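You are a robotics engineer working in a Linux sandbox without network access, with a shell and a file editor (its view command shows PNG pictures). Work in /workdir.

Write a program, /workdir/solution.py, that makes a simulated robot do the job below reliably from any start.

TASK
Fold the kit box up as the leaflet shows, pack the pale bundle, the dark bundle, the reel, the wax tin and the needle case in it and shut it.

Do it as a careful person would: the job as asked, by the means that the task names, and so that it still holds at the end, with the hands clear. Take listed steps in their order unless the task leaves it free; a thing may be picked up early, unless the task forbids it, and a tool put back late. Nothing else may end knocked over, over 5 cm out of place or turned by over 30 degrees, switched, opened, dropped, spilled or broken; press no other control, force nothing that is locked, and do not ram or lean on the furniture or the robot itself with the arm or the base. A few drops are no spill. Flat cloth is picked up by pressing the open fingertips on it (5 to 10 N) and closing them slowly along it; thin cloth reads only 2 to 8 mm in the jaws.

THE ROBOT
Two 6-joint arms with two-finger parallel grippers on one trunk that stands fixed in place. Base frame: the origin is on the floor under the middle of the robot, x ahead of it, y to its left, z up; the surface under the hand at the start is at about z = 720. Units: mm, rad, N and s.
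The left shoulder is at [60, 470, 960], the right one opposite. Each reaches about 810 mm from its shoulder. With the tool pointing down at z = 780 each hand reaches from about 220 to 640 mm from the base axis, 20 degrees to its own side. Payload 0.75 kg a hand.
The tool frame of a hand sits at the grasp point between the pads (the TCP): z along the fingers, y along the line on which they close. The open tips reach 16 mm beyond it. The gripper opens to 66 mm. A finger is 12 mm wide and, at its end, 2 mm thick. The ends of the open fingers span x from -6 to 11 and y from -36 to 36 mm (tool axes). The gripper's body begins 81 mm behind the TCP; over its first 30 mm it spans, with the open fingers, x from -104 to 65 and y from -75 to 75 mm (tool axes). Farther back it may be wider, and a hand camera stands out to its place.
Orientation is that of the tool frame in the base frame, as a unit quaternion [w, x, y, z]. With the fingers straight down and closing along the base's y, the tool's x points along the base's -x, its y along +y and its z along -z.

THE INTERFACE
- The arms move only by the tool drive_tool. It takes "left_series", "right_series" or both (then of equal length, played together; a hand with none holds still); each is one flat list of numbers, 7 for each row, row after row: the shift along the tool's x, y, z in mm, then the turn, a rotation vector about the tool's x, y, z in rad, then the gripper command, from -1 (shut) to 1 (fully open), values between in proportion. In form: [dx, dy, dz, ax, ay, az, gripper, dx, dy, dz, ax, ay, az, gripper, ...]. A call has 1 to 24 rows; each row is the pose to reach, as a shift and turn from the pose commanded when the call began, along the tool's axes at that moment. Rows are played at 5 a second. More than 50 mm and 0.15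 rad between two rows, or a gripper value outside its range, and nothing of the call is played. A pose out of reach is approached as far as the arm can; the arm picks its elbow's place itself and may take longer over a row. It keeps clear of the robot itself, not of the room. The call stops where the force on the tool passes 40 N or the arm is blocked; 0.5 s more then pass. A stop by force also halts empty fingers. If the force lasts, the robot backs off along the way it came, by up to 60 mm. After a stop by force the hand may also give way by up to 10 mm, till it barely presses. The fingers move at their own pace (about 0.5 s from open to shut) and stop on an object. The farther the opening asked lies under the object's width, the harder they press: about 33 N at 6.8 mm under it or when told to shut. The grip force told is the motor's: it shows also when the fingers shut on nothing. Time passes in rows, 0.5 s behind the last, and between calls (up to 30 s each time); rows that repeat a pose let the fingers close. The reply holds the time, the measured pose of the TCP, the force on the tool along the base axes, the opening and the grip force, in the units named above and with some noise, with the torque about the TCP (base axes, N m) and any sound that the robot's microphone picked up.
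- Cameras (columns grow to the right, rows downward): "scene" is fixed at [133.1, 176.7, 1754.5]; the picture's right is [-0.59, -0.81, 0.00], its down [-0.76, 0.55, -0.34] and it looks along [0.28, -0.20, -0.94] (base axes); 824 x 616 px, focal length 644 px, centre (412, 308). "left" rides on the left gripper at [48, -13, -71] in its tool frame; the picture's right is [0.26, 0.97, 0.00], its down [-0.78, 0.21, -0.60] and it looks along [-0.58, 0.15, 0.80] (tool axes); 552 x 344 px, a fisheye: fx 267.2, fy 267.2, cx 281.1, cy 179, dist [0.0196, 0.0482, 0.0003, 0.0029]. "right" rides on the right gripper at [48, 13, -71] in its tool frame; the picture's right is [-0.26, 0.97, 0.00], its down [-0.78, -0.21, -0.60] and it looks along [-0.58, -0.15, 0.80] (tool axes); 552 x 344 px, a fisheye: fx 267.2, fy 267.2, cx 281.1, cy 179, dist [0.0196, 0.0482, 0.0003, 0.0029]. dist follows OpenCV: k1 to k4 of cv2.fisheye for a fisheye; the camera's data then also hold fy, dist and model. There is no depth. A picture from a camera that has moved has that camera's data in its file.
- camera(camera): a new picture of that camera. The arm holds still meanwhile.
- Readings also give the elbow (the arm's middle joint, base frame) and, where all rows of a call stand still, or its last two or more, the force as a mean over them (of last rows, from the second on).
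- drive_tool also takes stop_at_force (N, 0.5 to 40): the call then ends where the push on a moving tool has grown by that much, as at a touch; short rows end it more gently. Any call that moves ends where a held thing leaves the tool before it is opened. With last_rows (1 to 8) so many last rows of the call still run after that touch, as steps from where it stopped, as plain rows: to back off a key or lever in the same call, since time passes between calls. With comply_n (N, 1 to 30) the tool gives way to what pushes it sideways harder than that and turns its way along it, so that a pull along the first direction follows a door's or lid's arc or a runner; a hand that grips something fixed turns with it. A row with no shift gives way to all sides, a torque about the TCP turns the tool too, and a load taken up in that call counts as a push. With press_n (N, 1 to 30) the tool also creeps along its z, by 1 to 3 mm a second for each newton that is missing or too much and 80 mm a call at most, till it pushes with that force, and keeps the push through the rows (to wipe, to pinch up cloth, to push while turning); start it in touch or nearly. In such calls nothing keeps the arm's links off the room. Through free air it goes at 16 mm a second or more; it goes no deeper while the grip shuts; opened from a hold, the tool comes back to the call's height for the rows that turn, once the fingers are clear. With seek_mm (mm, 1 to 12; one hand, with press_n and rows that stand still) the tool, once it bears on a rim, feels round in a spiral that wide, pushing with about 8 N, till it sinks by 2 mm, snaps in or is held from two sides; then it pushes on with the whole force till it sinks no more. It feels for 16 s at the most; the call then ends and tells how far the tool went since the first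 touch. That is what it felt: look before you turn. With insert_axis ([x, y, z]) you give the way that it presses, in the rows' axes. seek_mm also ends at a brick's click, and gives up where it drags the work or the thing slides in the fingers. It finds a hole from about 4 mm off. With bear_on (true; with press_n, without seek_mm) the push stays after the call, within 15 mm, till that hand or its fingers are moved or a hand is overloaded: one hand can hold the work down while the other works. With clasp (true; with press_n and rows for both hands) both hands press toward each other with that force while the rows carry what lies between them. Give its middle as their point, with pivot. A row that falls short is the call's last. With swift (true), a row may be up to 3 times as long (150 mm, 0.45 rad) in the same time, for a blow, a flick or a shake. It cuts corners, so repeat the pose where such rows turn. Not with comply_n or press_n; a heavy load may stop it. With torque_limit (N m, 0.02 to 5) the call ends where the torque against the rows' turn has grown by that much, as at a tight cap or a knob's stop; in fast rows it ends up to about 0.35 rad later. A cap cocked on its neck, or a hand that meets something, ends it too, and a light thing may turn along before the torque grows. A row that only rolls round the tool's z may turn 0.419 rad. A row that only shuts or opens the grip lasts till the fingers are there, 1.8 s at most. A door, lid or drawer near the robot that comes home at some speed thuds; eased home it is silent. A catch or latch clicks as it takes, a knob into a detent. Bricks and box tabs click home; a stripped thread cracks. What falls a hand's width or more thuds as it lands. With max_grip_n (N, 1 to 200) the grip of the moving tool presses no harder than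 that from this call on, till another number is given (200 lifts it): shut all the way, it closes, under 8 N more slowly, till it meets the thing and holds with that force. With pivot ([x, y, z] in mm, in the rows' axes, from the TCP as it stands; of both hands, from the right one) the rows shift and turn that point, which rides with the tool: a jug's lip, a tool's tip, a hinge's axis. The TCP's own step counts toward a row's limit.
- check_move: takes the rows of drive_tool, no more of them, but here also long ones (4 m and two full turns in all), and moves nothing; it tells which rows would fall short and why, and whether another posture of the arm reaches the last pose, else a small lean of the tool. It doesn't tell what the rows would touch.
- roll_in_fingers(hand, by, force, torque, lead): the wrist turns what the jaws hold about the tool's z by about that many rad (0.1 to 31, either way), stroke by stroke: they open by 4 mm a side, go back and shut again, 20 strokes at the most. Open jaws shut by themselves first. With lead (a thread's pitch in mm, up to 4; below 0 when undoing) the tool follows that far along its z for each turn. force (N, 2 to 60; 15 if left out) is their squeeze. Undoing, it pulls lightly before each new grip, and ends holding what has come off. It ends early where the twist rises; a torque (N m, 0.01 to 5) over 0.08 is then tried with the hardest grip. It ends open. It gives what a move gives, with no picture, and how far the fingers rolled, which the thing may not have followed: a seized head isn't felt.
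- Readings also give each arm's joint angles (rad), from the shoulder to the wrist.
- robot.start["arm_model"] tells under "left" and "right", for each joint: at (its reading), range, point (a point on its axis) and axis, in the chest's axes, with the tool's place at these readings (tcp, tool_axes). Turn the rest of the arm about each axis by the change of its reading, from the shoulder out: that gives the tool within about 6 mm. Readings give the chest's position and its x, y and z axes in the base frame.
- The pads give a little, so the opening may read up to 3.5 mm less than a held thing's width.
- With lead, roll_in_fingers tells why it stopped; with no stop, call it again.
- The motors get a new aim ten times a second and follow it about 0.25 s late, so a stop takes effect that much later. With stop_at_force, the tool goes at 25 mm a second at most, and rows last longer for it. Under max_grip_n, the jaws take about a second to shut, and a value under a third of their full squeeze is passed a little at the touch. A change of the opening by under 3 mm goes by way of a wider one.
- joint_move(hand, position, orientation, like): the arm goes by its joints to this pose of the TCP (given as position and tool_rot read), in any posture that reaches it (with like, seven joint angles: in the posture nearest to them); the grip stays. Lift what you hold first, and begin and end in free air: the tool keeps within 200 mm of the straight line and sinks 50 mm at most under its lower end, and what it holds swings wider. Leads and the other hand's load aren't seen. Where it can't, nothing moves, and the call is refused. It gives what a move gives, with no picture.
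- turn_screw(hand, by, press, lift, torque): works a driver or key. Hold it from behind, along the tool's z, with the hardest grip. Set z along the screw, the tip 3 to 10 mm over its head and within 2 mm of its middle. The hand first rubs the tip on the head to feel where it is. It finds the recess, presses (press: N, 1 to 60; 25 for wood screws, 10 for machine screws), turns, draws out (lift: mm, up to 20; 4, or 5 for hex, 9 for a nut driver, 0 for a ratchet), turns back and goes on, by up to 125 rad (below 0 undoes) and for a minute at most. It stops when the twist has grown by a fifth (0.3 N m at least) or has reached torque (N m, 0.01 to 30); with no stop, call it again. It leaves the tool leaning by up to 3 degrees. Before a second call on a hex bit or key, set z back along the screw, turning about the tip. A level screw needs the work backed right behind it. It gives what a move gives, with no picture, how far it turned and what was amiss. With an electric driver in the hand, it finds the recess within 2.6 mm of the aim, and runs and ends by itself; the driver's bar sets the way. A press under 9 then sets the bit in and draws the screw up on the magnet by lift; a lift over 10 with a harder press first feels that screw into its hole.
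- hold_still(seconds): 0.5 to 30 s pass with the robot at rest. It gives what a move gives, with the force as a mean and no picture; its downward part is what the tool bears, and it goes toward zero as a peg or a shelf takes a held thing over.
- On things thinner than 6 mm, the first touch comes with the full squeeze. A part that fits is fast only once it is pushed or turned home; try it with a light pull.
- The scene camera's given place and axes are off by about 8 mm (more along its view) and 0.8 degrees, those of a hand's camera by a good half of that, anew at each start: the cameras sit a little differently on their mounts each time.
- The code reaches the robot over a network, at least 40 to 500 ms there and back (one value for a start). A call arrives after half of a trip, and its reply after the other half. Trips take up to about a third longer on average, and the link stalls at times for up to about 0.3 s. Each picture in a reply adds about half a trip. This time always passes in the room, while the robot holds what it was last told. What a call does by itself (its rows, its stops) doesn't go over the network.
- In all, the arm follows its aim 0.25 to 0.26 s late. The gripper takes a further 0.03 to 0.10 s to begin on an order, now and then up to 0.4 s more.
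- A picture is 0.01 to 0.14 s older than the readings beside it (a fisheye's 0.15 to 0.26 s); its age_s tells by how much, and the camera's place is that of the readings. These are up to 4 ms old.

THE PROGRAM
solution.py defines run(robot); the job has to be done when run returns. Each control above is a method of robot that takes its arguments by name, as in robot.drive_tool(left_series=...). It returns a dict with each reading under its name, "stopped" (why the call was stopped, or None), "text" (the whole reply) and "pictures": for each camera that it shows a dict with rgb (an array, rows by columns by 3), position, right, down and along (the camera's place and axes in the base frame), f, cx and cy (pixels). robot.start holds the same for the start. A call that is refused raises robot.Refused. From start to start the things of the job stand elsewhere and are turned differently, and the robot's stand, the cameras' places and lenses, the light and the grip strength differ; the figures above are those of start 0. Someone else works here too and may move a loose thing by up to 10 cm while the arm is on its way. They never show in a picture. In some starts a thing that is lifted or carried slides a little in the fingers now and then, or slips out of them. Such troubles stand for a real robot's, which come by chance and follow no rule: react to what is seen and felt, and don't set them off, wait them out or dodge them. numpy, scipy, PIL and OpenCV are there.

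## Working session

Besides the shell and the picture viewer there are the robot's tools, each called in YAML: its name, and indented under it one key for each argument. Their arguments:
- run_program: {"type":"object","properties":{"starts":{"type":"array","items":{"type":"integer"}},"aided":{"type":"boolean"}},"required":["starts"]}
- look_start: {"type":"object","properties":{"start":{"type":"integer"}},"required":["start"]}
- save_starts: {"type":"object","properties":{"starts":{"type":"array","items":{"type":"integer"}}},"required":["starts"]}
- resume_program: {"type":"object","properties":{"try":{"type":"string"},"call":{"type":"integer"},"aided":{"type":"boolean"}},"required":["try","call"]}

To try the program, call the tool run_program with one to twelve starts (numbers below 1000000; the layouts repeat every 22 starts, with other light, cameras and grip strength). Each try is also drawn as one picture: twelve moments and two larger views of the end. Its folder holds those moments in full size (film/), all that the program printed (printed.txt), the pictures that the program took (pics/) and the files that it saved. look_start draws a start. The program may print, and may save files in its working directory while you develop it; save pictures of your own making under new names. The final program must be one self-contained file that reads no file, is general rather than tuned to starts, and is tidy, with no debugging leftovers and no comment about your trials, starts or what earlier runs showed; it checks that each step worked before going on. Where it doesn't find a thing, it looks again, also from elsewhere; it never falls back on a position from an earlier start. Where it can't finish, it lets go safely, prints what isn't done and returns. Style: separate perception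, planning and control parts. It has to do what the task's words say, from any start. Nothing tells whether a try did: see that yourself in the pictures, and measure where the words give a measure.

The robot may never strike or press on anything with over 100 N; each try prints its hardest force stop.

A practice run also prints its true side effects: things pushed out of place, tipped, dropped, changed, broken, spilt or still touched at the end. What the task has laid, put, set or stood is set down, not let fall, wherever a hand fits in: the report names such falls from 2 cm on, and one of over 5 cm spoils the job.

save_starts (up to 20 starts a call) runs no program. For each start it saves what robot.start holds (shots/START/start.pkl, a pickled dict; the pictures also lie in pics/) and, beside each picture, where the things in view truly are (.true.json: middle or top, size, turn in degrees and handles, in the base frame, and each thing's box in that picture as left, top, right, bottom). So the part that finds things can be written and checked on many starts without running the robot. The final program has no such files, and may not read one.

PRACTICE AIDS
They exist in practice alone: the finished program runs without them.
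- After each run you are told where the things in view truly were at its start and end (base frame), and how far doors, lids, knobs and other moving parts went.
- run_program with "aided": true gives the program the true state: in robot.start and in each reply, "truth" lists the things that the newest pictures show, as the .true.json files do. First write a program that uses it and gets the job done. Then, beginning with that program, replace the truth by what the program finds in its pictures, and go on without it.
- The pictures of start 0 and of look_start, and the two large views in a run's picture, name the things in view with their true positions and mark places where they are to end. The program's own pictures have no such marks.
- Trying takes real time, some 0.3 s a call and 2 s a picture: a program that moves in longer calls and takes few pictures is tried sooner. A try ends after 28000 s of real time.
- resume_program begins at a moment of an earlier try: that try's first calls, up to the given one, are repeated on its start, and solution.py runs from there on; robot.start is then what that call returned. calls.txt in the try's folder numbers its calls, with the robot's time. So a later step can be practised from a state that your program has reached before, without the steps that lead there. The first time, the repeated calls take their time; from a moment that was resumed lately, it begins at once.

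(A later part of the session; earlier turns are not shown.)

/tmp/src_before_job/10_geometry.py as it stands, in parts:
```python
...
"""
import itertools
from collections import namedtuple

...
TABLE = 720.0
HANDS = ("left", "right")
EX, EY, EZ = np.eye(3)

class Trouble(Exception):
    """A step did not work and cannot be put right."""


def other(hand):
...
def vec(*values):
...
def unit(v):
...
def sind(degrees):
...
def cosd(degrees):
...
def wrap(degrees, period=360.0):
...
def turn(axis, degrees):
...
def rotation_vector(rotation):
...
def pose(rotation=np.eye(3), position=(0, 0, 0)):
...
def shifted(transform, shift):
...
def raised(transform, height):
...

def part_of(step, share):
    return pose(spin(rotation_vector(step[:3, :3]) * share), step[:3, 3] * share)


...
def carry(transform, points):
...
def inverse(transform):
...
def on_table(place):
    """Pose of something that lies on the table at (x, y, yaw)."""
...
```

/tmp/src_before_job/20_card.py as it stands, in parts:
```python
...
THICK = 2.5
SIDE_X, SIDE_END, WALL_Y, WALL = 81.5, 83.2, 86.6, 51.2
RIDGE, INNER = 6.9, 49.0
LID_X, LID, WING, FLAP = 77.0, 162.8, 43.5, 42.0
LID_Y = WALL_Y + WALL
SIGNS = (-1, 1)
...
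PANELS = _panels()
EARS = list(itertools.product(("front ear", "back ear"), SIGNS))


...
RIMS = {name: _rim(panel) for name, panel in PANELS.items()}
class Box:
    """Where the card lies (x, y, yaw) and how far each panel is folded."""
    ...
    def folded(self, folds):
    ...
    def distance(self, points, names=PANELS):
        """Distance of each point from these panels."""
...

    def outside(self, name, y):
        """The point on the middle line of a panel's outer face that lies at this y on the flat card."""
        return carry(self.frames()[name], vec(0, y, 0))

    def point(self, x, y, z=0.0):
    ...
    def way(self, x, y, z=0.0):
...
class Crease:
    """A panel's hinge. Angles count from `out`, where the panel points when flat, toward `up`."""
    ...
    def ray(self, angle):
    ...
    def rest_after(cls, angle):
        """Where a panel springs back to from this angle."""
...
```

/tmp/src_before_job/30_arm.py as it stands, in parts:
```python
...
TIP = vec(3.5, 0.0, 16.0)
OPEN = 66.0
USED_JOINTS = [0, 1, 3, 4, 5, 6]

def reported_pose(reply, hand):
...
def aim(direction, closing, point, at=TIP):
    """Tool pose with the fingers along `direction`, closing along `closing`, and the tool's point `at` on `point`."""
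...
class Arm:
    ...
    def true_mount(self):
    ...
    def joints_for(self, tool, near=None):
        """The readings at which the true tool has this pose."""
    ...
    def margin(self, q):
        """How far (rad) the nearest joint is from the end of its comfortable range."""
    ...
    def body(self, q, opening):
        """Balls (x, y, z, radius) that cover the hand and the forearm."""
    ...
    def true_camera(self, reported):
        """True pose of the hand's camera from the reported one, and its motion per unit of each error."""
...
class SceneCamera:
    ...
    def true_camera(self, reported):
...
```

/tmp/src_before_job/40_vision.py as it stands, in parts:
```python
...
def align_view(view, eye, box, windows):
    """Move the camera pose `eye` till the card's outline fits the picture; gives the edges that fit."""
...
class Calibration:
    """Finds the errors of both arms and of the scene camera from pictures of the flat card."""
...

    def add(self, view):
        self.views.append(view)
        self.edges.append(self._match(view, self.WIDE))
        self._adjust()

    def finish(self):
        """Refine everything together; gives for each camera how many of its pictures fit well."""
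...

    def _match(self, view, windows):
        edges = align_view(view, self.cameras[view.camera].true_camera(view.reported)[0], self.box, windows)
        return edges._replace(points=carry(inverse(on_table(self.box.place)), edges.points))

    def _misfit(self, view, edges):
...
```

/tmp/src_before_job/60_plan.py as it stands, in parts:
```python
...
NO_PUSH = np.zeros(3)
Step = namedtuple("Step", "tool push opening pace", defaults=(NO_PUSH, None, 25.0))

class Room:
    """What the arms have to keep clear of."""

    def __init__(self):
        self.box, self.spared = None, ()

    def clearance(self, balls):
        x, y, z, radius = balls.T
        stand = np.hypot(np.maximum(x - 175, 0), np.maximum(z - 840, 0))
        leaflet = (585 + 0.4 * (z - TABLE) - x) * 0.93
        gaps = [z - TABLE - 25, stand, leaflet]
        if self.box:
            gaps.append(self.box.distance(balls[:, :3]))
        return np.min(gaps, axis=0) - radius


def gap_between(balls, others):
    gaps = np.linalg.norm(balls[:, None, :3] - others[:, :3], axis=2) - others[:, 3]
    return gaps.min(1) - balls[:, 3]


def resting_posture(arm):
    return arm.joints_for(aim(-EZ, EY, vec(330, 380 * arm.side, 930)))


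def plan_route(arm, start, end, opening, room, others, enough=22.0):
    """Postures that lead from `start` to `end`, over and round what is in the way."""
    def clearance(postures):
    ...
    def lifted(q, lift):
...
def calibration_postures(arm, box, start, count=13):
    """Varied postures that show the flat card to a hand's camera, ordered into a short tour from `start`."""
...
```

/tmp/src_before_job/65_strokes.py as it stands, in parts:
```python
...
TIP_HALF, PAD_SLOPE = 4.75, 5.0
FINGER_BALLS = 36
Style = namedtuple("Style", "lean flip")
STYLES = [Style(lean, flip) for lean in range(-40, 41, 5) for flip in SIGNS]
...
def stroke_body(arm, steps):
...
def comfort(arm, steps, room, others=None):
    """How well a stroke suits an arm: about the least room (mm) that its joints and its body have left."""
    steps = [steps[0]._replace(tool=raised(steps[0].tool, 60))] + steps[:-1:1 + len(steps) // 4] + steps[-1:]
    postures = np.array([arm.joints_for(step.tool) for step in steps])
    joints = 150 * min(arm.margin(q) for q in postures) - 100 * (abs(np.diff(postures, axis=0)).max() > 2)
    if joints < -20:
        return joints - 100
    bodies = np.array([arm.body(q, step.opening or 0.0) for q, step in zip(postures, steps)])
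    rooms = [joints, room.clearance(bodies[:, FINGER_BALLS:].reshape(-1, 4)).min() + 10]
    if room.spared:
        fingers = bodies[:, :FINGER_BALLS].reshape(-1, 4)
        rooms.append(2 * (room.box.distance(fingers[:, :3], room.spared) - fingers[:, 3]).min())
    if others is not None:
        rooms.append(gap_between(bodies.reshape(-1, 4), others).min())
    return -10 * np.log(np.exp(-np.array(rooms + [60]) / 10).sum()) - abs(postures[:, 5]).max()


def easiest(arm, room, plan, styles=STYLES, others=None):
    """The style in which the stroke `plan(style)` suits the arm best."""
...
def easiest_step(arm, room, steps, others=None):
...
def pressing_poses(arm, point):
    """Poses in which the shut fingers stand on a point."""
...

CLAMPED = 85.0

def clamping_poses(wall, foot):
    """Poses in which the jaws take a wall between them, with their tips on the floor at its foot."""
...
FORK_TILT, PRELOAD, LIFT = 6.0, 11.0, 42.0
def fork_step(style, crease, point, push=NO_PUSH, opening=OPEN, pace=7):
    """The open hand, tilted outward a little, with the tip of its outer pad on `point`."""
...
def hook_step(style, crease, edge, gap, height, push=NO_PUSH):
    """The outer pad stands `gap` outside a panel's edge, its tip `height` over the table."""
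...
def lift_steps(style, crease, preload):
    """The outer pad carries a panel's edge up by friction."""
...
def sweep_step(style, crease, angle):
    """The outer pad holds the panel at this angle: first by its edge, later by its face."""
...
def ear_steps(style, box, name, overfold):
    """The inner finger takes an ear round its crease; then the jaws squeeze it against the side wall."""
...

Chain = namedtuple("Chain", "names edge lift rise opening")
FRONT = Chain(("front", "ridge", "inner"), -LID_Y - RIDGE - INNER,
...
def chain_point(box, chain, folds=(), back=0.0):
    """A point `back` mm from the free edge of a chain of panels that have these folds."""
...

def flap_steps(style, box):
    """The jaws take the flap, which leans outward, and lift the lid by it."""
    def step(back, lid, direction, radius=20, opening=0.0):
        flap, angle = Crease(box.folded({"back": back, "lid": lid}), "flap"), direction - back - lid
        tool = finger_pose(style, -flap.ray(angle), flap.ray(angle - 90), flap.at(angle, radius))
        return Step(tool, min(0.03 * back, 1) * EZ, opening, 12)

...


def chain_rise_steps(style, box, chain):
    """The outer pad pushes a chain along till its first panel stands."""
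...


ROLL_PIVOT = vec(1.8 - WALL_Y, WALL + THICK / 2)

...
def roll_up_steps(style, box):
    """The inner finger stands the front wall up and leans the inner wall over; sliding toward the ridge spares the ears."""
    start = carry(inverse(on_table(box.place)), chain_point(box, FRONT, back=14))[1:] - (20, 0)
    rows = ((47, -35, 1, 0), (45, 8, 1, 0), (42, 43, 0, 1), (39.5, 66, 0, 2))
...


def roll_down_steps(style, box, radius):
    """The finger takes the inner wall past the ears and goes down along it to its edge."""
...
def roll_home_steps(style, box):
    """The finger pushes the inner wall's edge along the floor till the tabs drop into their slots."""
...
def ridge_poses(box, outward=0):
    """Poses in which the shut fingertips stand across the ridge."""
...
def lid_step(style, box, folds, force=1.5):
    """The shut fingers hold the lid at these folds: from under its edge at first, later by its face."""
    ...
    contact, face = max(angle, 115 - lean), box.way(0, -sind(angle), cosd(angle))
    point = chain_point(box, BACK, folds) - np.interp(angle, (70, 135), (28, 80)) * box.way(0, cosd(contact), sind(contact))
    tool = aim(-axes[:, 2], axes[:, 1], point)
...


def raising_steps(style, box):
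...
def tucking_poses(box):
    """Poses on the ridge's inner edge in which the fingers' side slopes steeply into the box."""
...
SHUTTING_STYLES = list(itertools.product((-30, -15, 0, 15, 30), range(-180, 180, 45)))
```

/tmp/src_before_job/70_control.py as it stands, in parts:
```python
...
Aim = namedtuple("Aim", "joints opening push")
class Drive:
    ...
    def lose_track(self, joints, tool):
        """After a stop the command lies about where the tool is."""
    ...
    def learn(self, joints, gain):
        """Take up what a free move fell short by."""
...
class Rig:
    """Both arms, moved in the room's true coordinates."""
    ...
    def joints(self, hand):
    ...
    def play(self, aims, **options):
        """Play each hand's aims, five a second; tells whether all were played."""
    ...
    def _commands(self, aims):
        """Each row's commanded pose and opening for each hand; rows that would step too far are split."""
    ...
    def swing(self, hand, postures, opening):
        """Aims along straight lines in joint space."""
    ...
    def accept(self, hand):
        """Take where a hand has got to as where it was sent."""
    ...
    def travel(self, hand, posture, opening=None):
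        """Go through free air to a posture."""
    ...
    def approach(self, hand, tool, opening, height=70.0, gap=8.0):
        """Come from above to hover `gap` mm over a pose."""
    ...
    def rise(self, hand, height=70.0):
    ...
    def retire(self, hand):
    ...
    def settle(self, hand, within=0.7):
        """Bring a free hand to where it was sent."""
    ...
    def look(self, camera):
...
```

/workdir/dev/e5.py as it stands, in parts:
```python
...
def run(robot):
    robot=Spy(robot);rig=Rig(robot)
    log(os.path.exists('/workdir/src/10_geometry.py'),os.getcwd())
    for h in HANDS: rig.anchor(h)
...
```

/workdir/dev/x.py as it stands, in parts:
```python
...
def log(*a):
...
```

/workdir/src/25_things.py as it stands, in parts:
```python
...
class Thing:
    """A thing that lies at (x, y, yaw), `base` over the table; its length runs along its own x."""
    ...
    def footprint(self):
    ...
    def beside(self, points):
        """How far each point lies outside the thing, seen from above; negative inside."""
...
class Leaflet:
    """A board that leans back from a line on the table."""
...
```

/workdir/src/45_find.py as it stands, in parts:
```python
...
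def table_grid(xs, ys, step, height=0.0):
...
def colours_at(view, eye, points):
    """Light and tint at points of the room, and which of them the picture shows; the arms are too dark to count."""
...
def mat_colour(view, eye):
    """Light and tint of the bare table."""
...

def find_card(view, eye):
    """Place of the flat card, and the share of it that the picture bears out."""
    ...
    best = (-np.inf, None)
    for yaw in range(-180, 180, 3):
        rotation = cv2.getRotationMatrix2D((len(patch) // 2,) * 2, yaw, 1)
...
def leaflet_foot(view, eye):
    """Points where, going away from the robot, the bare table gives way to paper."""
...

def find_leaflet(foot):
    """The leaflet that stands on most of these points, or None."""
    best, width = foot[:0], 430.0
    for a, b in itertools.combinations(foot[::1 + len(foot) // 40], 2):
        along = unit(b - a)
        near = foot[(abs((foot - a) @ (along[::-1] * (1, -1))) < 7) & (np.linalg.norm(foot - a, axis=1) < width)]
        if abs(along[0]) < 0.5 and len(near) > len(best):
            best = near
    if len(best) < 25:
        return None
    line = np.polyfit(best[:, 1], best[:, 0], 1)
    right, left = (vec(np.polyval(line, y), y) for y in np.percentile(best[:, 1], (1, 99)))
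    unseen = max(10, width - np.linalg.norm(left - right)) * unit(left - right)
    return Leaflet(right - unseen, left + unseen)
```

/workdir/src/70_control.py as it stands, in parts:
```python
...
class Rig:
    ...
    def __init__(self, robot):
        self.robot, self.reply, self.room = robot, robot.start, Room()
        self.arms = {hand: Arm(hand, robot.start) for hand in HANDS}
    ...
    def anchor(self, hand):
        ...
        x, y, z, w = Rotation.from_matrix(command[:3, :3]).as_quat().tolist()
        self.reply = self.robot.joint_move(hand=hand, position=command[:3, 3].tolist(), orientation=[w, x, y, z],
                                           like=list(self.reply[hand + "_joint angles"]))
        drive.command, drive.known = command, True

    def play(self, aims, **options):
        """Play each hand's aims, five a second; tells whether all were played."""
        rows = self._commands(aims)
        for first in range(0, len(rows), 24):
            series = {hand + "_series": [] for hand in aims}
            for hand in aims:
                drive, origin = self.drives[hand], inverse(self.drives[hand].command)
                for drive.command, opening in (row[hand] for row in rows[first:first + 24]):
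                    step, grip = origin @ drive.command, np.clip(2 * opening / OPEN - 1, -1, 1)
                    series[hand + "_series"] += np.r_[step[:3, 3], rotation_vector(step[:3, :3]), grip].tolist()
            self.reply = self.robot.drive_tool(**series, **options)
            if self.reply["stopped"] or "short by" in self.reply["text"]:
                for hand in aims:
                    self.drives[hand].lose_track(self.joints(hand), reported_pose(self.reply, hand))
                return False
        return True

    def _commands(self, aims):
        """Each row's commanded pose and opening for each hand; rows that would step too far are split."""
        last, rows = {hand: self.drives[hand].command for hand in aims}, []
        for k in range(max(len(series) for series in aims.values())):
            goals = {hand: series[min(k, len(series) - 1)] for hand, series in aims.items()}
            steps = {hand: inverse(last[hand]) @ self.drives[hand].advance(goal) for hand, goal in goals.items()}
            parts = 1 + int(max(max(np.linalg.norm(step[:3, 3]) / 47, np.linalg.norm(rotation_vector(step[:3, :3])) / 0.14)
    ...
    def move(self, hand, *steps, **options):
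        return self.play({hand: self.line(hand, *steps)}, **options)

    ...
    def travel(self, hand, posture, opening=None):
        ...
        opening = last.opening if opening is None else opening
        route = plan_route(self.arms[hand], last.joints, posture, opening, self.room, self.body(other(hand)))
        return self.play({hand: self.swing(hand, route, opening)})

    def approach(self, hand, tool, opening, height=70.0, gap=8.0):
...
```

View /workdir/tmp/a.png

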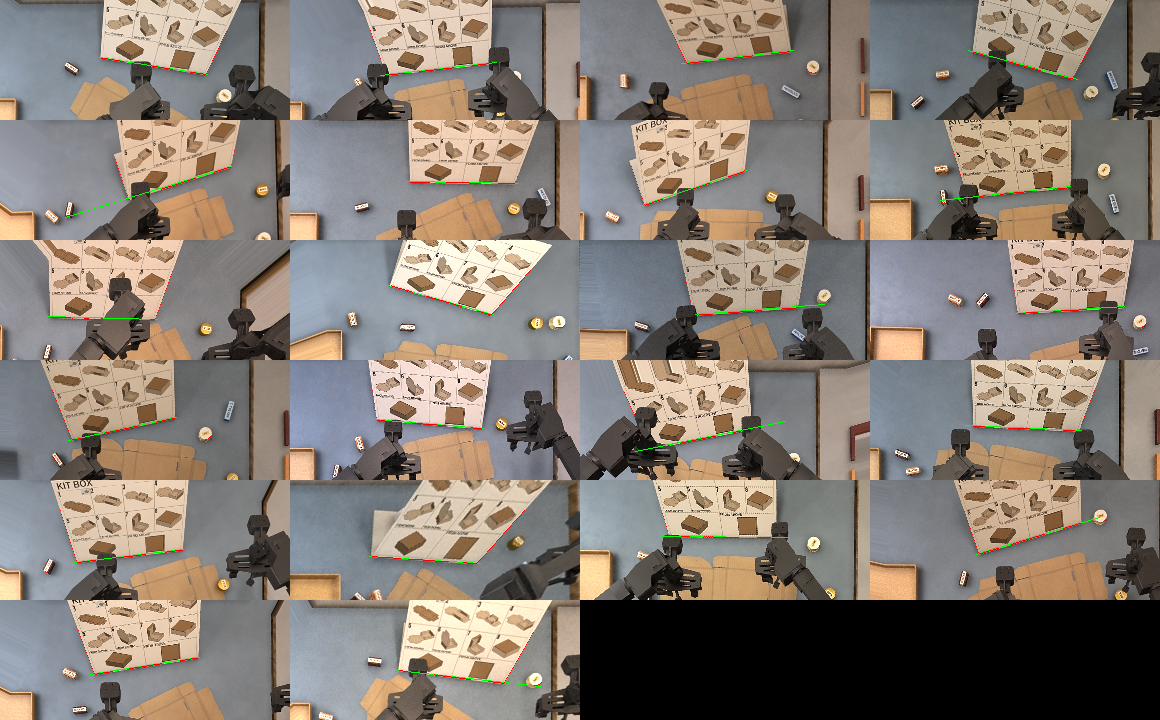

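```bash
cd /workdir; cat dev/ed.py; cat > /tmp/p1.py <<'E'
exec(open('/workdir/dev/ed.py').read())
def rep(f,a,b):
    s=open(f).read();assert s.count(a)==1,(f,a,s.count(a));open(f,'w').write(s.replace(a,b))
def cut(f,a,b,new):
    s=open(f).read();i=s.index(a);j=s.index(b,i) if b else len(s);open(f,'w').write(s[:i]+new+s[j:])
f='src/45_find.py'
rep(f,'def find_card(view, eye):','def find_card(view, eye, yaws=range(-180, 180, 3)):')
rep(f,'for yaw in range(-180, 180, 3):','for yaw in yaws:')
cut(f,'def find_leaflet',None,'''def find_leaflet(foot):
    """The leaflet that stands on most of these points, or None."""
    best, width = foot[:0], 425.0
    for a, b in itertools.combinations(foot[::1 + len(foot) // 40], 2):
        along = unit(b - a) * np.sign(b[1] - a[1])
        near = foot[abs((foot - a) @ (along[::-1] * (1, -1))) < 7]
        if along[1] > 0.86 and len(near) > len(best):
            spans = abs(near @ along - (near @ along)[:, None] - width / 2) <= width / 2
            best = max(best, near[spans[spans.sum(1).argmax()]], key=len)
    if len(best) < 25:
        return None
    line = np.polyfit(best[:, 1], best[:, 0], 1)
    right, left = (vec(np.polyval(line, y), y) for y in np.percentile(best[:, 1], (2, 98)))
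    unseen = max(10, width - np.linalg.norm(left - right)) * unit(left - right)
    return Leaflet(right - unseen, left + unseen)
''')
f='src/10_geometry.py'
rep(f,'''class Trouble(Exception):
    """A step did not work and cannot be put right."""
''','''class Setback(Exception):
    """A step went otherwise than planned; it may be tried again."""


class Trouble(Exception):
    """A step did not work and cannot be put right."""
''')
rep(f,'''def part_of(''','''def backed(tool, distance):
    return shifted(tool, -distance * tool[:3, 2])


def part_of(''')
s=open(f).read().rstrip()+'''


def place_change(start, end):
    return np.r_[end[:2] - start[:2], wrap(end[2] - start[2])]
''';open(f,'w').write(s)
f='src/20_card.py'
rep(f,'''EARS = list(itertools.product(("front ear", "back ear"), SIGNS))
''','''SIDES, WINGS = ([(name, s) for s in SIGNS] for name in ("side", "wing"))
EARS = list(itertools.product(("front ear", "back ear"), SIGNS))
FRONT, BACK = ["front", "ridge", "inner"], ["back", "lid"]
''')
rep(f,'''    def outside(self, name, y):
        """The point on the middle line of a panel's outer face that lies at this y on the flat card."""
        return carry(self.frames()[name], vec(0, y, 0))
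''','''    def standing(self):
        return [name for name, frame in self.frames().items() if frame[2, 2] < cosd(20)]

    def latched(self):
        return min(self.folds[name] for name in FRONT) > 72

    def edge(self, chain, folds=(), back=0.0):
        """A point `back` mm from the middle of the free edge of a chain of panels, if they had these folds."""
        y = back - LID_Y - RIDGE - INNER if chain == FRONT else LID_Y + LID + THICK / 2 - back
        return carry(self.folded(dict(zip(chain, folds))).frames()[chain[-1]], vec(0, y, 0))

    def local(self, points):
        return carry(inverse(on_table(self.place)), points)
''')
f='src/65_strokes.py'
cut(f,'Chain = namedtuple','def flap_steps','''def front_lift_steps(style, box):
    """The outer pad carries the front's free edge up by friction."""
    crease, rows = Crease(box, "front"), ((4, 3, 1), (9, 6, 3), (15, 10, 5), (23, 14, 7), (38, 19, 9))
    return [fork_step(style, crease, edge, preload * unit(crease.origin - edge) + 1.5 * EZ)
            for edge, preload in zip((box.edge(FRONT, folds) for folds in rows), (11, 10, 8, 6, 4))]


def front_rise_steps(style, box):
    """The outer pad pushes the front along till its wall stands."""
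    crease, rows = Crease(box, "front"), ((22, 12, 5), (40, 17, 7), (58, 20, 8), (74, 24, 9), (86, 30, 11))
    return [fork_step(style, crease, box.edge(FRONT, folds) - 16 * crease.ray(max(sum(folds), 79)),
                      -2 * crease.out, OPEN if folds[0] < 50 else 30.0, 14)
            for folds in rows if folds[0] > crease.rest + 5]


''')
cut(f,'def chain_rise_steps','ROLL_PIVOT','')
rep(f,'carry(inverse(on_table(box.place)), chain_point(box, FRONT, back=14))[1:]','box.local(box.edge(FRONT, back=14))[1:]')
rep(f,'chain_point(box, BACK, folds)','box.edge(BACK, folds)')
rep(f,'CLAMPED = 85.0','CLAMPED = 88.0')
rep(f,'''    if room.spared:
        fingers = bodies[:, :FINGER_BALLS].reshape(-1, 4)
        rooms.append(2 * (room.box.distance(fingers[:, :3], room.spared) - fingers[:, 3]).min())
''','''    rooms.append(2 * room.finger_clearance(bodies[:, :FINGER_BALLS].reshape(-1, 4)).min())
''')
rep(f,'FINGER_BALLS = 36\n','')
rep('src/30_arm.py','OPEN = 66.0\n','OPEN, FINGER_BALLS = 66.0, 36\n')
f='src/60_plan.py'
cut(f,'class Room:','def gap_between','''class Room:
    """What the arms have to keep clear of. The fingers may touch the card, save for the `spared` panels."""

    def __init__(self):
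        self.box, self.things, self.spared = None, {}, ()
        self.leaflet = Leaflet(vec(585, -600), vec(585, 600))

    def clearance(self, balls):
        x, _, z, radius = balls.T
        gaps = [z - TABLE - 25, np.hypot(np.maximum(x - 175, 0), np.maximum(z - 840, 0)), self.leaflet.distance(balls[:, :3])]
        if self.box:
            gaps.append(self.box.distance(balls[:, :3]))
        return np.min(gaps, axis=0) - radius

    def finger_clearance(self, balls):
        points = balls[:, :3]
        gaps = [self.box.distance(points, self.spared), self.leaflet.distance(points)]
        return np.min(gaps + [thing.distance(points) for thing in self.things.values()], axis=0) - balls[:, 3]

    def sparing(self, panels, but=None):
        """This room with these panels spared, and without the thing named `but`."""
        room = copy.copy(self)
        room.spared, room.things = list(panels), {name: thing for name, thing in self.things.items() if name != but}
        return room


''')
rep('src/10_geometry.py','import itertools\nfrom collections import namedtuple','import copy\nimport itertools\nfrom collections import Counter, namedtuple')
s=open(f).read().rstrip()+'''


def in_sight(arm, tool, points):
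    """Which points the hand's camera shows past the open fingers."""
    camera, fingers = tool @ arm.true_mount(), (arm.balls + OPEN * arm.spread)[:FINGER_BALLS]
    rays, balls = unit(carry(inverse(camera), points)), carry(inverse(arm.true_mount()), fingers[:, :3])
    sideways, downward = (unit(rays[:, :2]) * np.degrees(np.arccos(rays[:, 2:]))).T
    hidden = (np.linalg.norm(np.cross(rays[:, None], balls), axis=2) < fingers[:, 3] + 2).any(1)
    return (abs(sideways) < 54) & (abs(downward + 1.5) < 32) & ~hidden & (rays @ camera[2, :3] < -0.55)


def viewing_posture(arm, room, eyes, target, points):
    """The posture, with the camera at one of the `eyes` and turned toward `target`, that shows most of the points."""
    best = (-np.inf, None, None)
    for eye, roll, pitch in itertools.product(eyes, range(0, 360, 30), (5, 20)):
        axes = aim(target - eye, EY, eye)[:3, :3] @ turn(EZ, roll) @ turn(EX, -pitch)
        tool = pose(axes, eye) @ inverse(arm.true_mount())
        q = arm.joints_for(tool)
        score = min(150 * arm.margin(q), 30) - 3 * abs(q[3]) - 2 * abs(q[5])
        if score + 100 > best[0] and arm.margin(q) > 0.05:
            seen = in_sight(arm, tool, points)
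            score += 100 * seen.mean()
            if score > best[0]:
                score -= 3 * max(0.0, 40 - room.clearance(arm.body(q, OPEN)).min())
                best = max(best, (score, q, seen), key=lambda entry: entry[0])
    if best[1] is None:
        raise Setback("no posture shows the place")
    return best[1:]


def survey_posture(arm, room, front):
    """A posture that shows the card's front part or its lid's part."""
    box, frames = room.box, room.box.frames()
    names = (["floor"] + FRONT + SIDES + EARS) if front else (["floor", "flap"] + BACK + WINGS + EARS[2:])
    points = np.concatenate([carry(frames[name], RIMS[name][0][::5]) for name in names])
    target = (points.min(0) + points.max(0)) / 2
    near = box.local(target)[1] + (-1 if front else 1) * vec(20, 80)
    eyes = [box.point(x, y, z) for x in (-45, 0, 45) for y in near for z in (270, 320)]
    return viewing_posture(arm, room, eyes, target, points)[0]


def search_postures(arm, room, count, random):
    """Postures that between them show the table on the arm's side."""
    points = table_grid((250, 770), (100, 580), 40).reshape(-1, 3) * (1, arm.side, 1)
    for _ in range(count):
        target = points[random.permutation(len(points))[:30]].mean(0)
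        eyes = [vec(np.clip(target[0] + x, 330, 560), target[1] + y, TABLE + 310) for x in (-70, 0) for y in (-50, 50)]
        posture, seen = viewing_posture(arm, room, eyes, target, points)
        yield posture
        points = points[~seen]
        if len(points) < 4:
            return
''';open(f,'w').write(s)
f='src/70_control.py'
cut(f,'    def play(self','    def _commands','''    def play(self, aims, **options):
        """Play each hand's aims, five a second."""
        rows = self._commands(aims)
        for first in range(0, len(rows), 24):
            series, before = {hand + "_series": [] for hand in aims}, {hand: self.drives[hand].command for hand in aims}
            for hand in aims:
                drive, origin = self.drives[hand], inverse(before[hand])
                for drive.command, opening in (row[hand] for row in rows[first:first + 24]):
                    step, grip = origin @ drive.command, np.clip(2 * opening / OPEN - 1, -1, 1)
                    series[hand + "_series"] += np.r_[step[:3, 3], rotation_vector(step[:3, :3]), grip].tolist()
            try:
                self.reply = self.robot.drive_tool(**series, **options)
            except self.robot.Refused as refusal:
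                for hand in aims:
                    self.drives[hand].lose_track(self.joints(hand), before[hand])
                raise Setback(f"a move was refused: {refusal}")
            self.clicks += self.reply["text"].count("click")
            if self.reply["stopped"] or "short by" in self.reply["text"]:
                for hand in aims:
                    self.drives[hand].lose_track(self.joints(hand), reported_pose(self.reply, hand))
                raise Setback(f"a move was cut short: {self.reply['stopped'] or 'out of reach'}")

''')
rep(f,'self.robot, self.reply, self.room = robot, robot.start, Room()','self.robot, self.reply, self.room, self.clicks = robot, robot.start, Room(), 0')
rep(f,'''        self.reply = self.robot.joint_move(hand=hand, position=command[:3, 3].tolist(), orientation=[w, x, y, z],
                                           like=list(self.reply[hand + "_joint angles"]))
        drive.command, drive.known = command, True
''','''        try:
            self.reply = self.robot.joint_move(hand=hand, position=command[:3, 3].tolist(), orientation=[w, x, y, z],
                                               like=list(self.reply[hand + "_joint angles"]))
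        except self.robot.Refused:
            return
        drive.command, drive.known = command, True
''')
rep(f,'        return self.play({hand: self.line(hand, *steps)}, **options)','        self.play({hand: self.line(hand, *steps)}, **options)')
rep(f,'''        route = plan_route(self.arms[hand], last.joints, posture, opening, self.room, self.body(other(hand)))
        return self.play({hand: self.swing(hand, route, opening)})
''','''        if abs(posture - last.joints).max() > 1e-3 or opening != last.opening:
            route = plan_route(self.arms[hand], last.joints, posture, opening, self.room, self.body(other(hand)))
            self.play({hand: self.swing(hand, route, opening)})
''')
s=open(f).read().rstrip()+'''

    def withdraw(self):
        """After a setback: set down what is held, let go of the card and take both hands away."""
        for hand in sorted(HANDS, key=lambda hand: self.drives[hand].known):
            if self.width(hand) > 14 and self.reply[hand + "_finger_force"] > 10:
                self._set_down(hand)
            tool, opening = self.tool(hand), min(self.width(hand) + 12, OPEN)
            if tool[2, 3] < TABLE + 130:
                self.accept(hand)
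                self.move(hand, *[Step(raised(tool, 2), opening=opening)] * 3, Step(raised(backed(tool, 25), 15), pace=8),
                          Step(raised(backed(tool, 25), TABLE + 130 - tool[2, 3])))
        for hand in sorted(HANDS, key=lambda hand: -self.tool(hand)[2, 3]):
            self.retire(hand)

    def _set_down(self, hand):
        self.accept(hand)
        tool = self.tool(hand)
        for drop in np.arange(6, tool[2, 3] - TABLE - 16, 6):
            self.move(hand, Step(raised(tool, -drop), pace=6))
            if self.lag(hand)[2] > 8:
                break
''';open(f,'w').write(s)
rep('src/40_vision.py','''    def add(self, view):
        self.views.append(view)
        self.edges.append(self._match(view, self.WIDE))
''','''    def add(self, view, seen_at=None):
        """Take in a picture; `seen_at` is where the card seems to lie in it, if that may be far off."""
        self.views.append(view)
        self.edges.append(self._match(view, self.WIDE, seen_at))
''')
rep('src/40_vision.py','''    def _match(self, view, windows):
        edges = align_view(view, self.cameras[view.camera].true_camera(view.reported)[0], self.box, windows)
        return edges._replace(points=carry(inverse(on_table(self.box.place)), edges.points))
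''','''    def _match(self, view, windows, seen_at=None):
        box = self.box if seen_at is None else Box(seen_at)
        edges = align_view(view, self.cameras[view.camera].true_camera(view.reported)[0], box, windows)
        return edges._replace(points=box.local(edges.points))
''')
E
python3 /tmp/p1.py
cat > src/67_carry.py <<'E'
# ======================================================================================
# Planning: where things go, and how they are carried there
# ======================================================================================

Transfer = namedtuple("Transfer", "ease hold width start change goal")
GRIP_HEIGHT, INSIDE = 8.0, 70.0


def work_places(box):
    """Where the card has to lie for both hands to reach its walls, and where for its lid."""
    yaw = 0.0 if abs(wrap(box.place[2])) < 90 else 180.0
    return vec(400, 0, yaw), vec(400, -65 * cosd(yaw), yaw)


def spare_room(box, points):
    """How far points on the table lie outside the space that the card, and the fingers round it, will need."""
    first, second = work_places(box)
    places = [box.place, second] if box.latched() else [box.place, first, second]
    gaps = [Box(a + share * place_change(a, b), box.folds).distance(points) - 10
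            for a, b in zip(places, places[1:]) for share in np.linspace(0, 1, 6)]
    gaps.append(Box(second, box.folds).distance(points, ["flap"] + WINGS) - 30)
    if not box.latched():
        gaps.append(Box(first, box.folds).distance(points, FRONT + SIDES + EARS) - 30)
    return np.min(gaps, axis=0)


def is_packed(box, thing):
    return abs(box.local(thing.footprint())[:, :2]).max() < INSIDE + 8 and box.latched()


def hand_for(thing):
    return "left" if thing.place[1] > 0 else "right"


def parking_places(arm, room, thing, is_bare):
    """The thing at the nearest bare spot that is out of the way and easy to reach, turned in several ways."""
    spots = table_grid((280, 620), (130, 640), 12).reshape(-1, 3) * (1, arm.side, 1)
    radius = np.linalg.norm(thing.rim()[0], axis=1).max()
    reach = np.linalg.norm((spots - arm.shoulder)[:, :2], axis=1)
    others = room.sparing((), thing.name).finger_clearance(np.c_[spots, 0 * reach])
    rooms = np.min([spare_room(Box(room.box.place), spots) - radius + 20, others - radius, (530 - reach) / 2, reach - 240], axis=0)
    rooms[~is_bare(spots, radius + 12)] = -np.inf
    if rooms.max() < 15:
        raise Setback(f"no bare spot for the {thing.name}")
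    spot = spots[np.argmax(np.minimum(rooms, 36) - 0.03 * np.linalg.norm(spots[:, :2] - thing.place[:2], axis=1))]
    return [Thing(thing.name, (*spot[:2], thing.place[2] + yaw)) for yaw in range(0, 360, 30)]


def packing_places(room, thing):
    """The thing at its own place in the box or, if that is taken, at the freest others."""
    box, others = room.box, room.sparing((), thing.name).things.values()

    def at(x, y, yaw):
        return Thing(thing.name, (*box.point(x, y)[:2], box.place[2] + yaw), THICK)

    def gap(candidate):
        rim = candidate.footprint()
        return min([INSIDE + 4 - abs(box.local(rim)[:, :2]).max()] + [packed.beside(rim).min() for packed in others]
                   + [candidate.beside(vec(*packed.place[:2], 0)) for packed in others])

    x, y = thing.kind.slot
    spots = [(x + dx, y + dy, 90) for dx, dy in ((0, 0), (4, 0), (-4, 0), (0, 4), (0, -4)) if gap(at(x + dx, y + dy, 90)) > 2]
    if not spots:
        spots = sorted(itertools.product(range(-54, 55, 6), range(-54, 55, 6), (0, 90)), key=lambda spot: -gap(at(*spot)))[:5]
    return [at(x, y, yaw + more) for x, y, yaw in spots for more in range(0, 360, 45 if thing.round else 180)]


def holding_poses(kind):
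    """Tool poses, in a thing's own frame, in which the jaws can take it, with the width that they take."""
    ways = [(EY, kind.width)] + [(EX, kind.length)] * (kind.width < kind.length < OPEN - 10)
    return [(aim(turn(closing, lean) @ -EZ, flip * closing, GRIP_HEIGHT * EZ), width)
            for closing, width in ways for lean in range(-45, 46, 15) for flip in SIGNS]


def carried_frames(transfer, step=15.0):
    count = 2 + int((np.linalg.norm(transfer.change[:2]) + abs(transfer.change[2])) / step)
    return [raised(on_table(transfer.start.place + share * transfer.change), transfer.goal.base)
            for share in np.linspace(0, 1, count)]


def plan_transfer(arm, room, thing, goals):
    """The easiest way to take a thing and to set it down as one of the goals."""
    room, transfers = room.sparing(room.box.standing(), thing.name), []
    starts = [Thing(thing.name, (*thing.place[:2], yaw), thing.base) for yaw in range(0, 180, 20)] if thing.round else [thing]
    for hold, width in holding_poses(thing.kind):
        takes = [comfort(arm, [Step(backed(start.frame() @ hold, back), opening=min(width + 24, OPEN)) for back in (70, 0)], room)
                 for start in starts]
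        if max(takes) > -15:
            puts = [comfort(arm, [Step(goal.frame() @ hold, opening=width + 5)], room) for goal in goals]
            transfers += [Transfer(-8 * np.logaddexp(-take / 8, -put / 8) - 0.1 * width, hold, width, start,
                                   place_change(start.place, goal.place), goal)
                          for take, start in zip(takes, starts) for put, goal in zip(puts, goals)]
    best = Transfer(-np.inf, *[None] * 5)
    for transfer in sorted(transfers, key=lambda transfer: -transfer.ease)[:150]:
        if transfer.ease <= best.ease:
            break
        postures = np.array([arm.joints_for(raised(frame @ transfer.hold, 70)) for frame in carried_frames(transfer, 60)])
        ease = min(transfer.ease, *(150 * arm.margin(q) + 5 for q in postures)) - 100 * (abs(np.diff(postures, axis=0)).max() > 2)
        best = max(best, transfer._replace(ease=ease), key=lambda transfer: transfer.ease)
    return best


def carrying_steps(arm, room, transfer):
    """Carry a thing as low as clears the other things and the card."""
    frames, heights, needed = carried_frames(transfer), np.arange(36, 190, 6), []
    for frame in frames:
        load = np.c_[carry(frame, transfer.start.rim(12)[0]), np.zeros(len(transfer.start.rim(12)[0]))]
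        balls = np.r_[arm.body(arm.joints_for(frame @ transfer.hold), transfer.width)[:-8], load]
        points = (balls[:, :3] + heights[:, None, None] * EZ).reshape(-1, 3)
        gaps = (room.box.distance(points, room.box.standing()).reshape(len(heights), -1) - balls[:, 3]).min(1)
        needed.append(max([heights[0], *(heights[gaps < 8] + 6)]))
    needed = np.max([needed, needed[1:] + needed[-1:], needed[:1] + needed[:-1]], axis=0)
    needed = np.minimum(np.maximum.accumulate(needed), np.maximum.accumulate(needed[::-1])[::-1])
    return [Step(raised(frame @ transfer.hold, height), pace=20) for frame, height in zip(frames, needed)]
E
cat > src/75_eyes.py <<'E'
# ======================================================================================
# Control: looking
# ======================================================================================

def front_hand(box):
    return "right" if abs(wrap(box.place[2])) < 90 else "left"


class Eyes:
    """Takes the pictures, and keeps what is known of the room up to date."""

    def __init__(self, rig):
        self.rig, self.room = rig, rig.room
        self.cameras = {**rig.arms, "scene": SceneCamera()}
        self.overviews, self.random = {}, np.random.default_rng(1)

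    def shoot(self, camera):
        """A picture, and the true pose of the camera that took it."""
        view = self.rig.look(camera)
        return view, self.cameras[camera].true_camera(view.reported)[0]

    def shoot_from(self, hand, posture):
        self.rig.travel(hand, posture, OPEN)
        return self.shoot(hand)

    def tour(self, hand):
        """Pictures of the table on a hand's side."""
        for posture in search_postures(self.rig.arms[hand], self.room, 4, self.random):
            yield self.shoot_from(hand, posture)

    def find_card(self):
        """Look for the flat card from above and, failing that, with the hands."""
        for shot in itertools.chain([self.shoot("scene")], *map(self.tour, HANDS)):
            place, share = find_card(*shot)
            if share > 0.4:
                self.room.box = Box(place)
                self.room.leaflet = find_leaflet(leaflet_foot(*shot)) or self.room.leaflet
                return shot[0]
        raise Setback("the flat card was not found")

    def calibrate(self):
        """Find the flat card, and from pictures of it the errors of the arms and cameras."""
        rig = self.rig
        for camera in self.cameras.values():
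            camera.errors[:] = 0
        first = self.find_card()
        box = self.room.box
        calibration = Calibration(self.cameras, box)
        calibration.add(first)
        for hand, arm in rig.arms.items():
            rig.retire(other(hand))
            view, eye = self.shoot_from(hand, survey_posture(arm, self.room, hand == front_hand(box)))
            calibration.add(view, find_card(view, eye, box.place[2] + np.arange(-10, 11, 2))[0])
            for posture in calibration_postures(arm, box, rig.joints(hand)):
                rig.travel(hand, posture)
                rig.drives[hand].learn(rig.joints(hand), 0.3)
                calibration.add(rig.look(hand))
            rig.retire(hand)
        calibration.add(rig.look("scene"))
        good = calibration.finish()
        if min(good[hand] for hand in HANDS) < 9:
            raise Setback("the pictures of the flat card do not agree")
        self.room.leaflet = find_leaflet(leaflet_foot(*self.shoot("scene"))) or self.room.leaflet

    def survey(self, panels):
        """Look the card over with both hands, after these panels were worked on."""
        shots = []
        for hand, arm in self.rig.arms.items():
            shots.append(self.shoot_from(hand, survey_posture(arm, self.room, hand == front_hand(self.room.box))))
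            self.rig.retire(hand)
        self.see_card(shots + [self.shoot("scene")], panels)

    def glance(self, hand, panels):
        """Look at these panels from where the hand is."""
        self.see_card([self.shoot(hand)], panels)

    def search(self, hands=HANDS):
        """Look for the things on these hands' sides."""
        for hand in hands:
            self.overviews[hand] = list(self.tour(hand))
            self.rig.retire(hand)
        self.overviews["scene"] = [self.shoot("scene")]
        self.see_things(sum((self.overviews[camera] for camera in (*hands, "scene")), []))

    def inspect(self, hand, name):
        """Look at a thing from where the hand is."""
        if not self.see_thing(self.shoot(hand), name):
            del self.room.things[name]
            raise Setback(f"the {name} is not where it was")

    def is_bare(self, spots, radius):
        """Whether the table was seen bare all round each spot."""
        offsets = table_grid((-radius, radius), (-radius, radius), 7, -TABLE).reshape(-1, 3)
        points = spots[:, None] + offsets[np.linalg.norm(offsets, axis=1) < radius]
        bare = np.zeros(points.shape[:2], bool)
        for view, eye in sum(self.overviews.values(), []):
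            (light, tint, shown), (mat_light, mat_tint) = colours_at(view, eye, points), mat_colour(view, eye)
            bare |= shown & (abs(tint - mat_tint) < 0.05) & (abs(np.log((light + 1) / mat_light)) < 0.3)
        return bare.all(1)
E
cat > src/80_fold.py <<'E'
# ======================================================================================
# Control: folding
# ======================================================================================

class Folder:
    """Works the card with both hands: mostly one holds it down while the other folds."""

    HOLD, DRAG, CATCHES = 22.0, 12.0, 5

    def __init__(self, rig, eyes):
        self.rig, self.eyes, self.room = rig, eyes, rig.room
        self.front_hand = front_hand(self.box)
        self.lid_hand = other(self.front_hand)

    @property
    def box(self):
        return self.room.box

    def sparing_all(self, but=()):
        return self.room.sparing(name for name in self.box.standing() if name not in but)

    def on_card(self, hand, xs, ys):
        return [step for x in xs for y in ys for step in pressing_poses(self.rig.arms[hand], self.box.point(x, y, THICK))]

    def press(self, hand, step, force):
        """Come down to a step, shut the fingers and stand them on the card."""
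        rig = self.rig
        rig.approach(hand, step.tool, step.opening)
        if step.opening:
            rig.move(hand, Step(raised(step.tool, 4), pace=4), *[Step(raised(step.tool, 4), opening=0.0)] * 4)
        rig.move(hand, Step(step.tool, -2 * EZ, pace=4), Step(step.tool, -9 * EZ))
        rig.accept(hand)
        rig.move(hand, Step(raised(rig.tool(hand), -0.3), -force * EZ))

    def drag(self, place):
        """Slide the card over the table under a finger of each hand."""
        rig, hands, room = self.rig, (self.front_hand, self.lid_hand), self.sparing_all()
        start, change = self.box.place.copy(), place_change(self.box.place, place)
        spots = (15 if self.box.standing() else -40), (200 if self.box.folds["back"] < 5 else 60)
        for hand, y in zip(hands, spots):
            arm = rig.arms[hand]
            holds = [step for step in self.on_card(hand, [0], [y])
                     if arm.margin(arm.joints_for(on_table(place) @ inverse(on_table(start)) @ step.tool)) > 0.05]
            self.press(hand, easiest_step(arm, room, holds or self.on_card(hand, [0], [y]), rig.body(other(hand))), self.DRAG)
        count, aims = 2 + int((np.linalg.norm(change[:2]) + 3.5 * abs(change[2])) / 10), {}
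        for hand in hands:
            held = inverse(on_table(start)) @ rig.goal(hand)
            tools = [on_table(start + change * share) @ held for share in np.linspace(0, 1, count)]
            aims[hand] = [Aim(rig.arms[hand].joints_for(b), 0.0, 4 * unit(carry(b, TIP) - carry(a, TIP)) - self.DRAG * EZ)
                          for a, b in zip(tools, tools[1:])]
        self.box.place[:] = place
        rig.play(aims)
        for _ in range(4):
            lags = {hand: rig.lag(hand) * (1, 1, 0) for hand in hands}
            if max(np.linalg.norm(lag) for lag in lags.values()) < 5:
                break
            rig.play({hand: [rig.drives[hand].aim._replace(push=rig.drives[hand].aim.push - 0.3 * lag)] * 2
                      for hand, lag in lags.items()})
        rig.play({hand: rig.line(hand, Step(raised(rig.tool(hand), 6), pace=6), Step(raised(rig.tool(hand), 70)))
                  for hand in hands})
        for hand in hands:
            rig.retire(hand)

    def stroke(self, hand, *steps):
        """Move one hand while the other, which holds the card down, leans against its push."""
        aims, held = self.rig.line(hand, *steps), self.rig.drives[other(hand)].aim
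        counter = [held._replace(push=-0.5 * goal.push * (1, 1, 0) - self.HOLD * EZ) for goal in aims]
        self.rig.play({hand: aims, other(hand): counter})

    def follow(self, hand, steps, stages):
        """Play a stroke in stages, pushing harder or less hard by how far the hand trails or leads."""
        correction = np.zeros(3)
        for stage in np.array_split(np.arange(len(steps)), min(stages, len(steps))):
            self.stroke(hand, *[steps[k]._replace(push=steps[k].push + correction) for k in stage])
            correction = np.clip(correction - vec(0.25, 0.25, 0.8) * self.rig.lag(hand), vec(-4, -4, -8), 4)

    def team_up(self, hand, plan, holds, panels):
        """Bring one hand over the start of its stroke on these panels and the other to one of the holds; gives the style."""
        rig, arm, holder = self.rig, self.rig.arms[hand], self.rig.arms[other(hand)]
        room = self.sparing_all(panels)
        style = easiest(arm, room, plan)
        for _ in range(2):
            steps = plan(style)
            swept = stroke_body(arm, steps + [steps[-1]._replace(tool=raised(steps[-1].tool, 60))])
            hold = easiest_step(holder, room, holds, swept)
            style = easiest(arm, room, plan, STYLES, stroke_body(holder, [hold._replace(opening=0.0)]))
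        self.press(other(hand), hold, self.HOLD)
        rig.approach(hand, plan(style)[0].tool, plan(style)[0].opening)
        return style

    def let_go(self, hand, opening=None):
        rig, holder = self.rig, other(hand)
        rig.rise(hand, 60)
        rig.retire(hand)
        if opening:
            rig.move(holder, *[Step(raised(rig.tool(holder), 2), opening=opening)] * 3)
        rig.rise(holder, 70)
        rig.retire(holder)

    def catch_edge(self, hand, style, crease, edge, steps):
        """Slide the outer pad over the table against an edge that lies flat, and carry that along the steps."""
        rig, touch = self.rig, hook_step(style, crease, edge, 0, 0)
        rig.move(hand, hook_step(style, crease, edge, 6, 0, -4 * EZ), hook_step(style, crease, edge, 6, 0, -11 * EZ))
        for shove in (8, 10, 12, 14, 16):
            rig.accept(hand)
            self.stroke(hand, Step(shifted(rig.tool(hand), -1.5 * crease.out), -shove * crease.out - 6 * EZ))
            if (rig.tool(hand) - touch.tool)[:3, 3] @ crease.out < 1.0:
                break
        offset = carry(rig.tool(hand), TIP) - carry(touch.tool, TIP)
        rig.accept(hand)
        self.stroke(hand, *[step._replace(tool=shifted(step.tool, offset)) for step in steps])
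        self.stroke(hand, Step(raised(rig.goal(hand), 5), pace=12), hook_step(style, crease, edge, 10, 30)._replace(pace=12))

    def sweep(self, hand, name, angle, holds, offset=0.0, wait=0.0):
        """Lift a panel by its edge, `offset` along the card from its middle, and carry it over to this angle."""
        def crease():
            hinge = Crease(self.box, name)
            hinge.origin = hinge.origin + self.box.way(0, offset)
            return hinge

        def hook(style):
            edge = crease().at(crease().rest, crease().reach)
            return hook_step(style, crease(), edge, 6, max(2, edge[2] - TABLE - 14))

        family = [name] + [ear for ear in EARS if PANELS[ear].parent == name]
        style = self.team_up(hand, lambda style: [hook(style)] + [sweep_step(style, crease(), value) for value in (70, 110, angle)],
                             holds, family)
        for _ in range(self.CATCHES):
            if (flat := crease()).rest < 10:
                self.catch_edge(hand, style, flat, flat.at(flat.rest, flat.reach), lift_steps(style, flat, PRELOAD))
                self.eyes.glance(hand, [name])
        if (lifted := crease()).rest >= 10:
            self.rig.move(hand, hook(style))
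            self.follow(hand, [sweep_step(style, lifted, value) for value in [*np.linspace(lifted.rest, angle, 12), *[angle] * 3]], 5)
            if wait:
                self.rig.robot.hold_still(seconds=wait)
            self.box.folds[name] = lifted.rest = lifted.rest_after(angle)
            back = [sweep_step(style, lifted, value) for value in np.linspace(angle, lifted.rest - 10, 5)[1:]]
            self.stroke(hand, *[step._replace(pace=10) for step in back[:-1]], back[-1]._replace(push=NO_PUSH))
        self.let_go(hand)

    def fold_side(self, name):
        again = self.box.folds[name] > 60
        holds = self.on_card(self.lid_hand, (-45 * name[1], -20 * name[1]), (15, 45))
        self.sweep(self.front_hand, name, 158 if again else 154, holds, -30, 12 * again)

    def fold_wing(self, name):
        holds = self.on_card(self.front_hand, (-25 * name[1], -50 * name[1]), [190])
        self.sweep(self.lid_hand, name, 163, holds, -12, 10 * (self.box.folds[name] > 60))

    def fold_flap(self):
        """The flap is folded only so far that it will spring against the front wall and hold the lid shut."""
        self.sweep(self.lid_hand, "flap", 103, self.on_card(self.front_hand, [0], (160, 185)))

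    def fold_ear(self, name):
        """One hand clamps the side wall, the other folds its ear."""
        side, back = PANELS[name].parent, name[0] == "back ear"
        hand, clamped = self.lid_hand if back else self.front_hand, self.box.folded({side: CLAMPED})
        holds = [step for y in (0, 14, 28) for step in clamping_poses(
            Crease(self.box, side), self.box.point(side[1] * SIDE_X, -y if back else y, THICK))]
        touched = [side, name] + [ear for ear in EARS if PANELS[ear].parent == side and abs(self.box.folds[ear]) < 12]
        style = self.team_up(hand, lambda style: sum(ear_steps(style, clamped, name, 160)[:2], []), holds, touched)
        circle, squeeze, retreat = ear_steps(style, clamped, name, 160)
        self.follow(hand, circle, 3)
        self.box.folds[name] = 90.0
        self.stroke(hand, *squeeze, squeeze[-1])
        self.stroke(hand, *retreat)
        self.let_go(hand, 44.0)

    def raise_front(self):
        hand, crease = self.front_hand, Crease(self.box, "front")
        style = self.team_up(hand, lambda style: [hook_step(style, crease, self.box.edge(FRONT), 6, 2)]
                             + front_rise_steps(style, self.box), self.on_card(self.lid_hand, [0], (0, 25)), FRONT + EARS[:2])
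        for _ in range(self.CATCHES):
            if self.box.edge(FRONT)[2] < TABLE + 10:
                self.catch_edge(hand, style, Crease(self.box, "front"), self.box.edge(FRONT), front_lift_steps(style, self.box))
                self.eyes.glance(hand, FRONT)
        if (edge := self.box.edge(FRONT))[2] >= TABLE + 10:
            height = max(2, edge[2] - TABLE - 16)
            self.rig.move(hand, hook_step(style, crease, edge, 10, height + 25), hook_step(style, crease, edge, 6, height))
            steps = front_rise_steps(style, self.box)
            self.follow(hand, steps, 3)
            self.box.folds.update(zip(FRONT, (45.0, 12.0, 3.0)))
            self.stroke(hand, *[step._replace(push=NO_PUSH) for step in steps[-2::-1]], steps[0]._replace(push=NO_PUSH))
        self.let_go(hand)

    def roll_over(self):
        """Roll the inner wall over the front ears and push its tabs to their slots."""
        rig, hand, box = self.rig, self.front_hand, self.box
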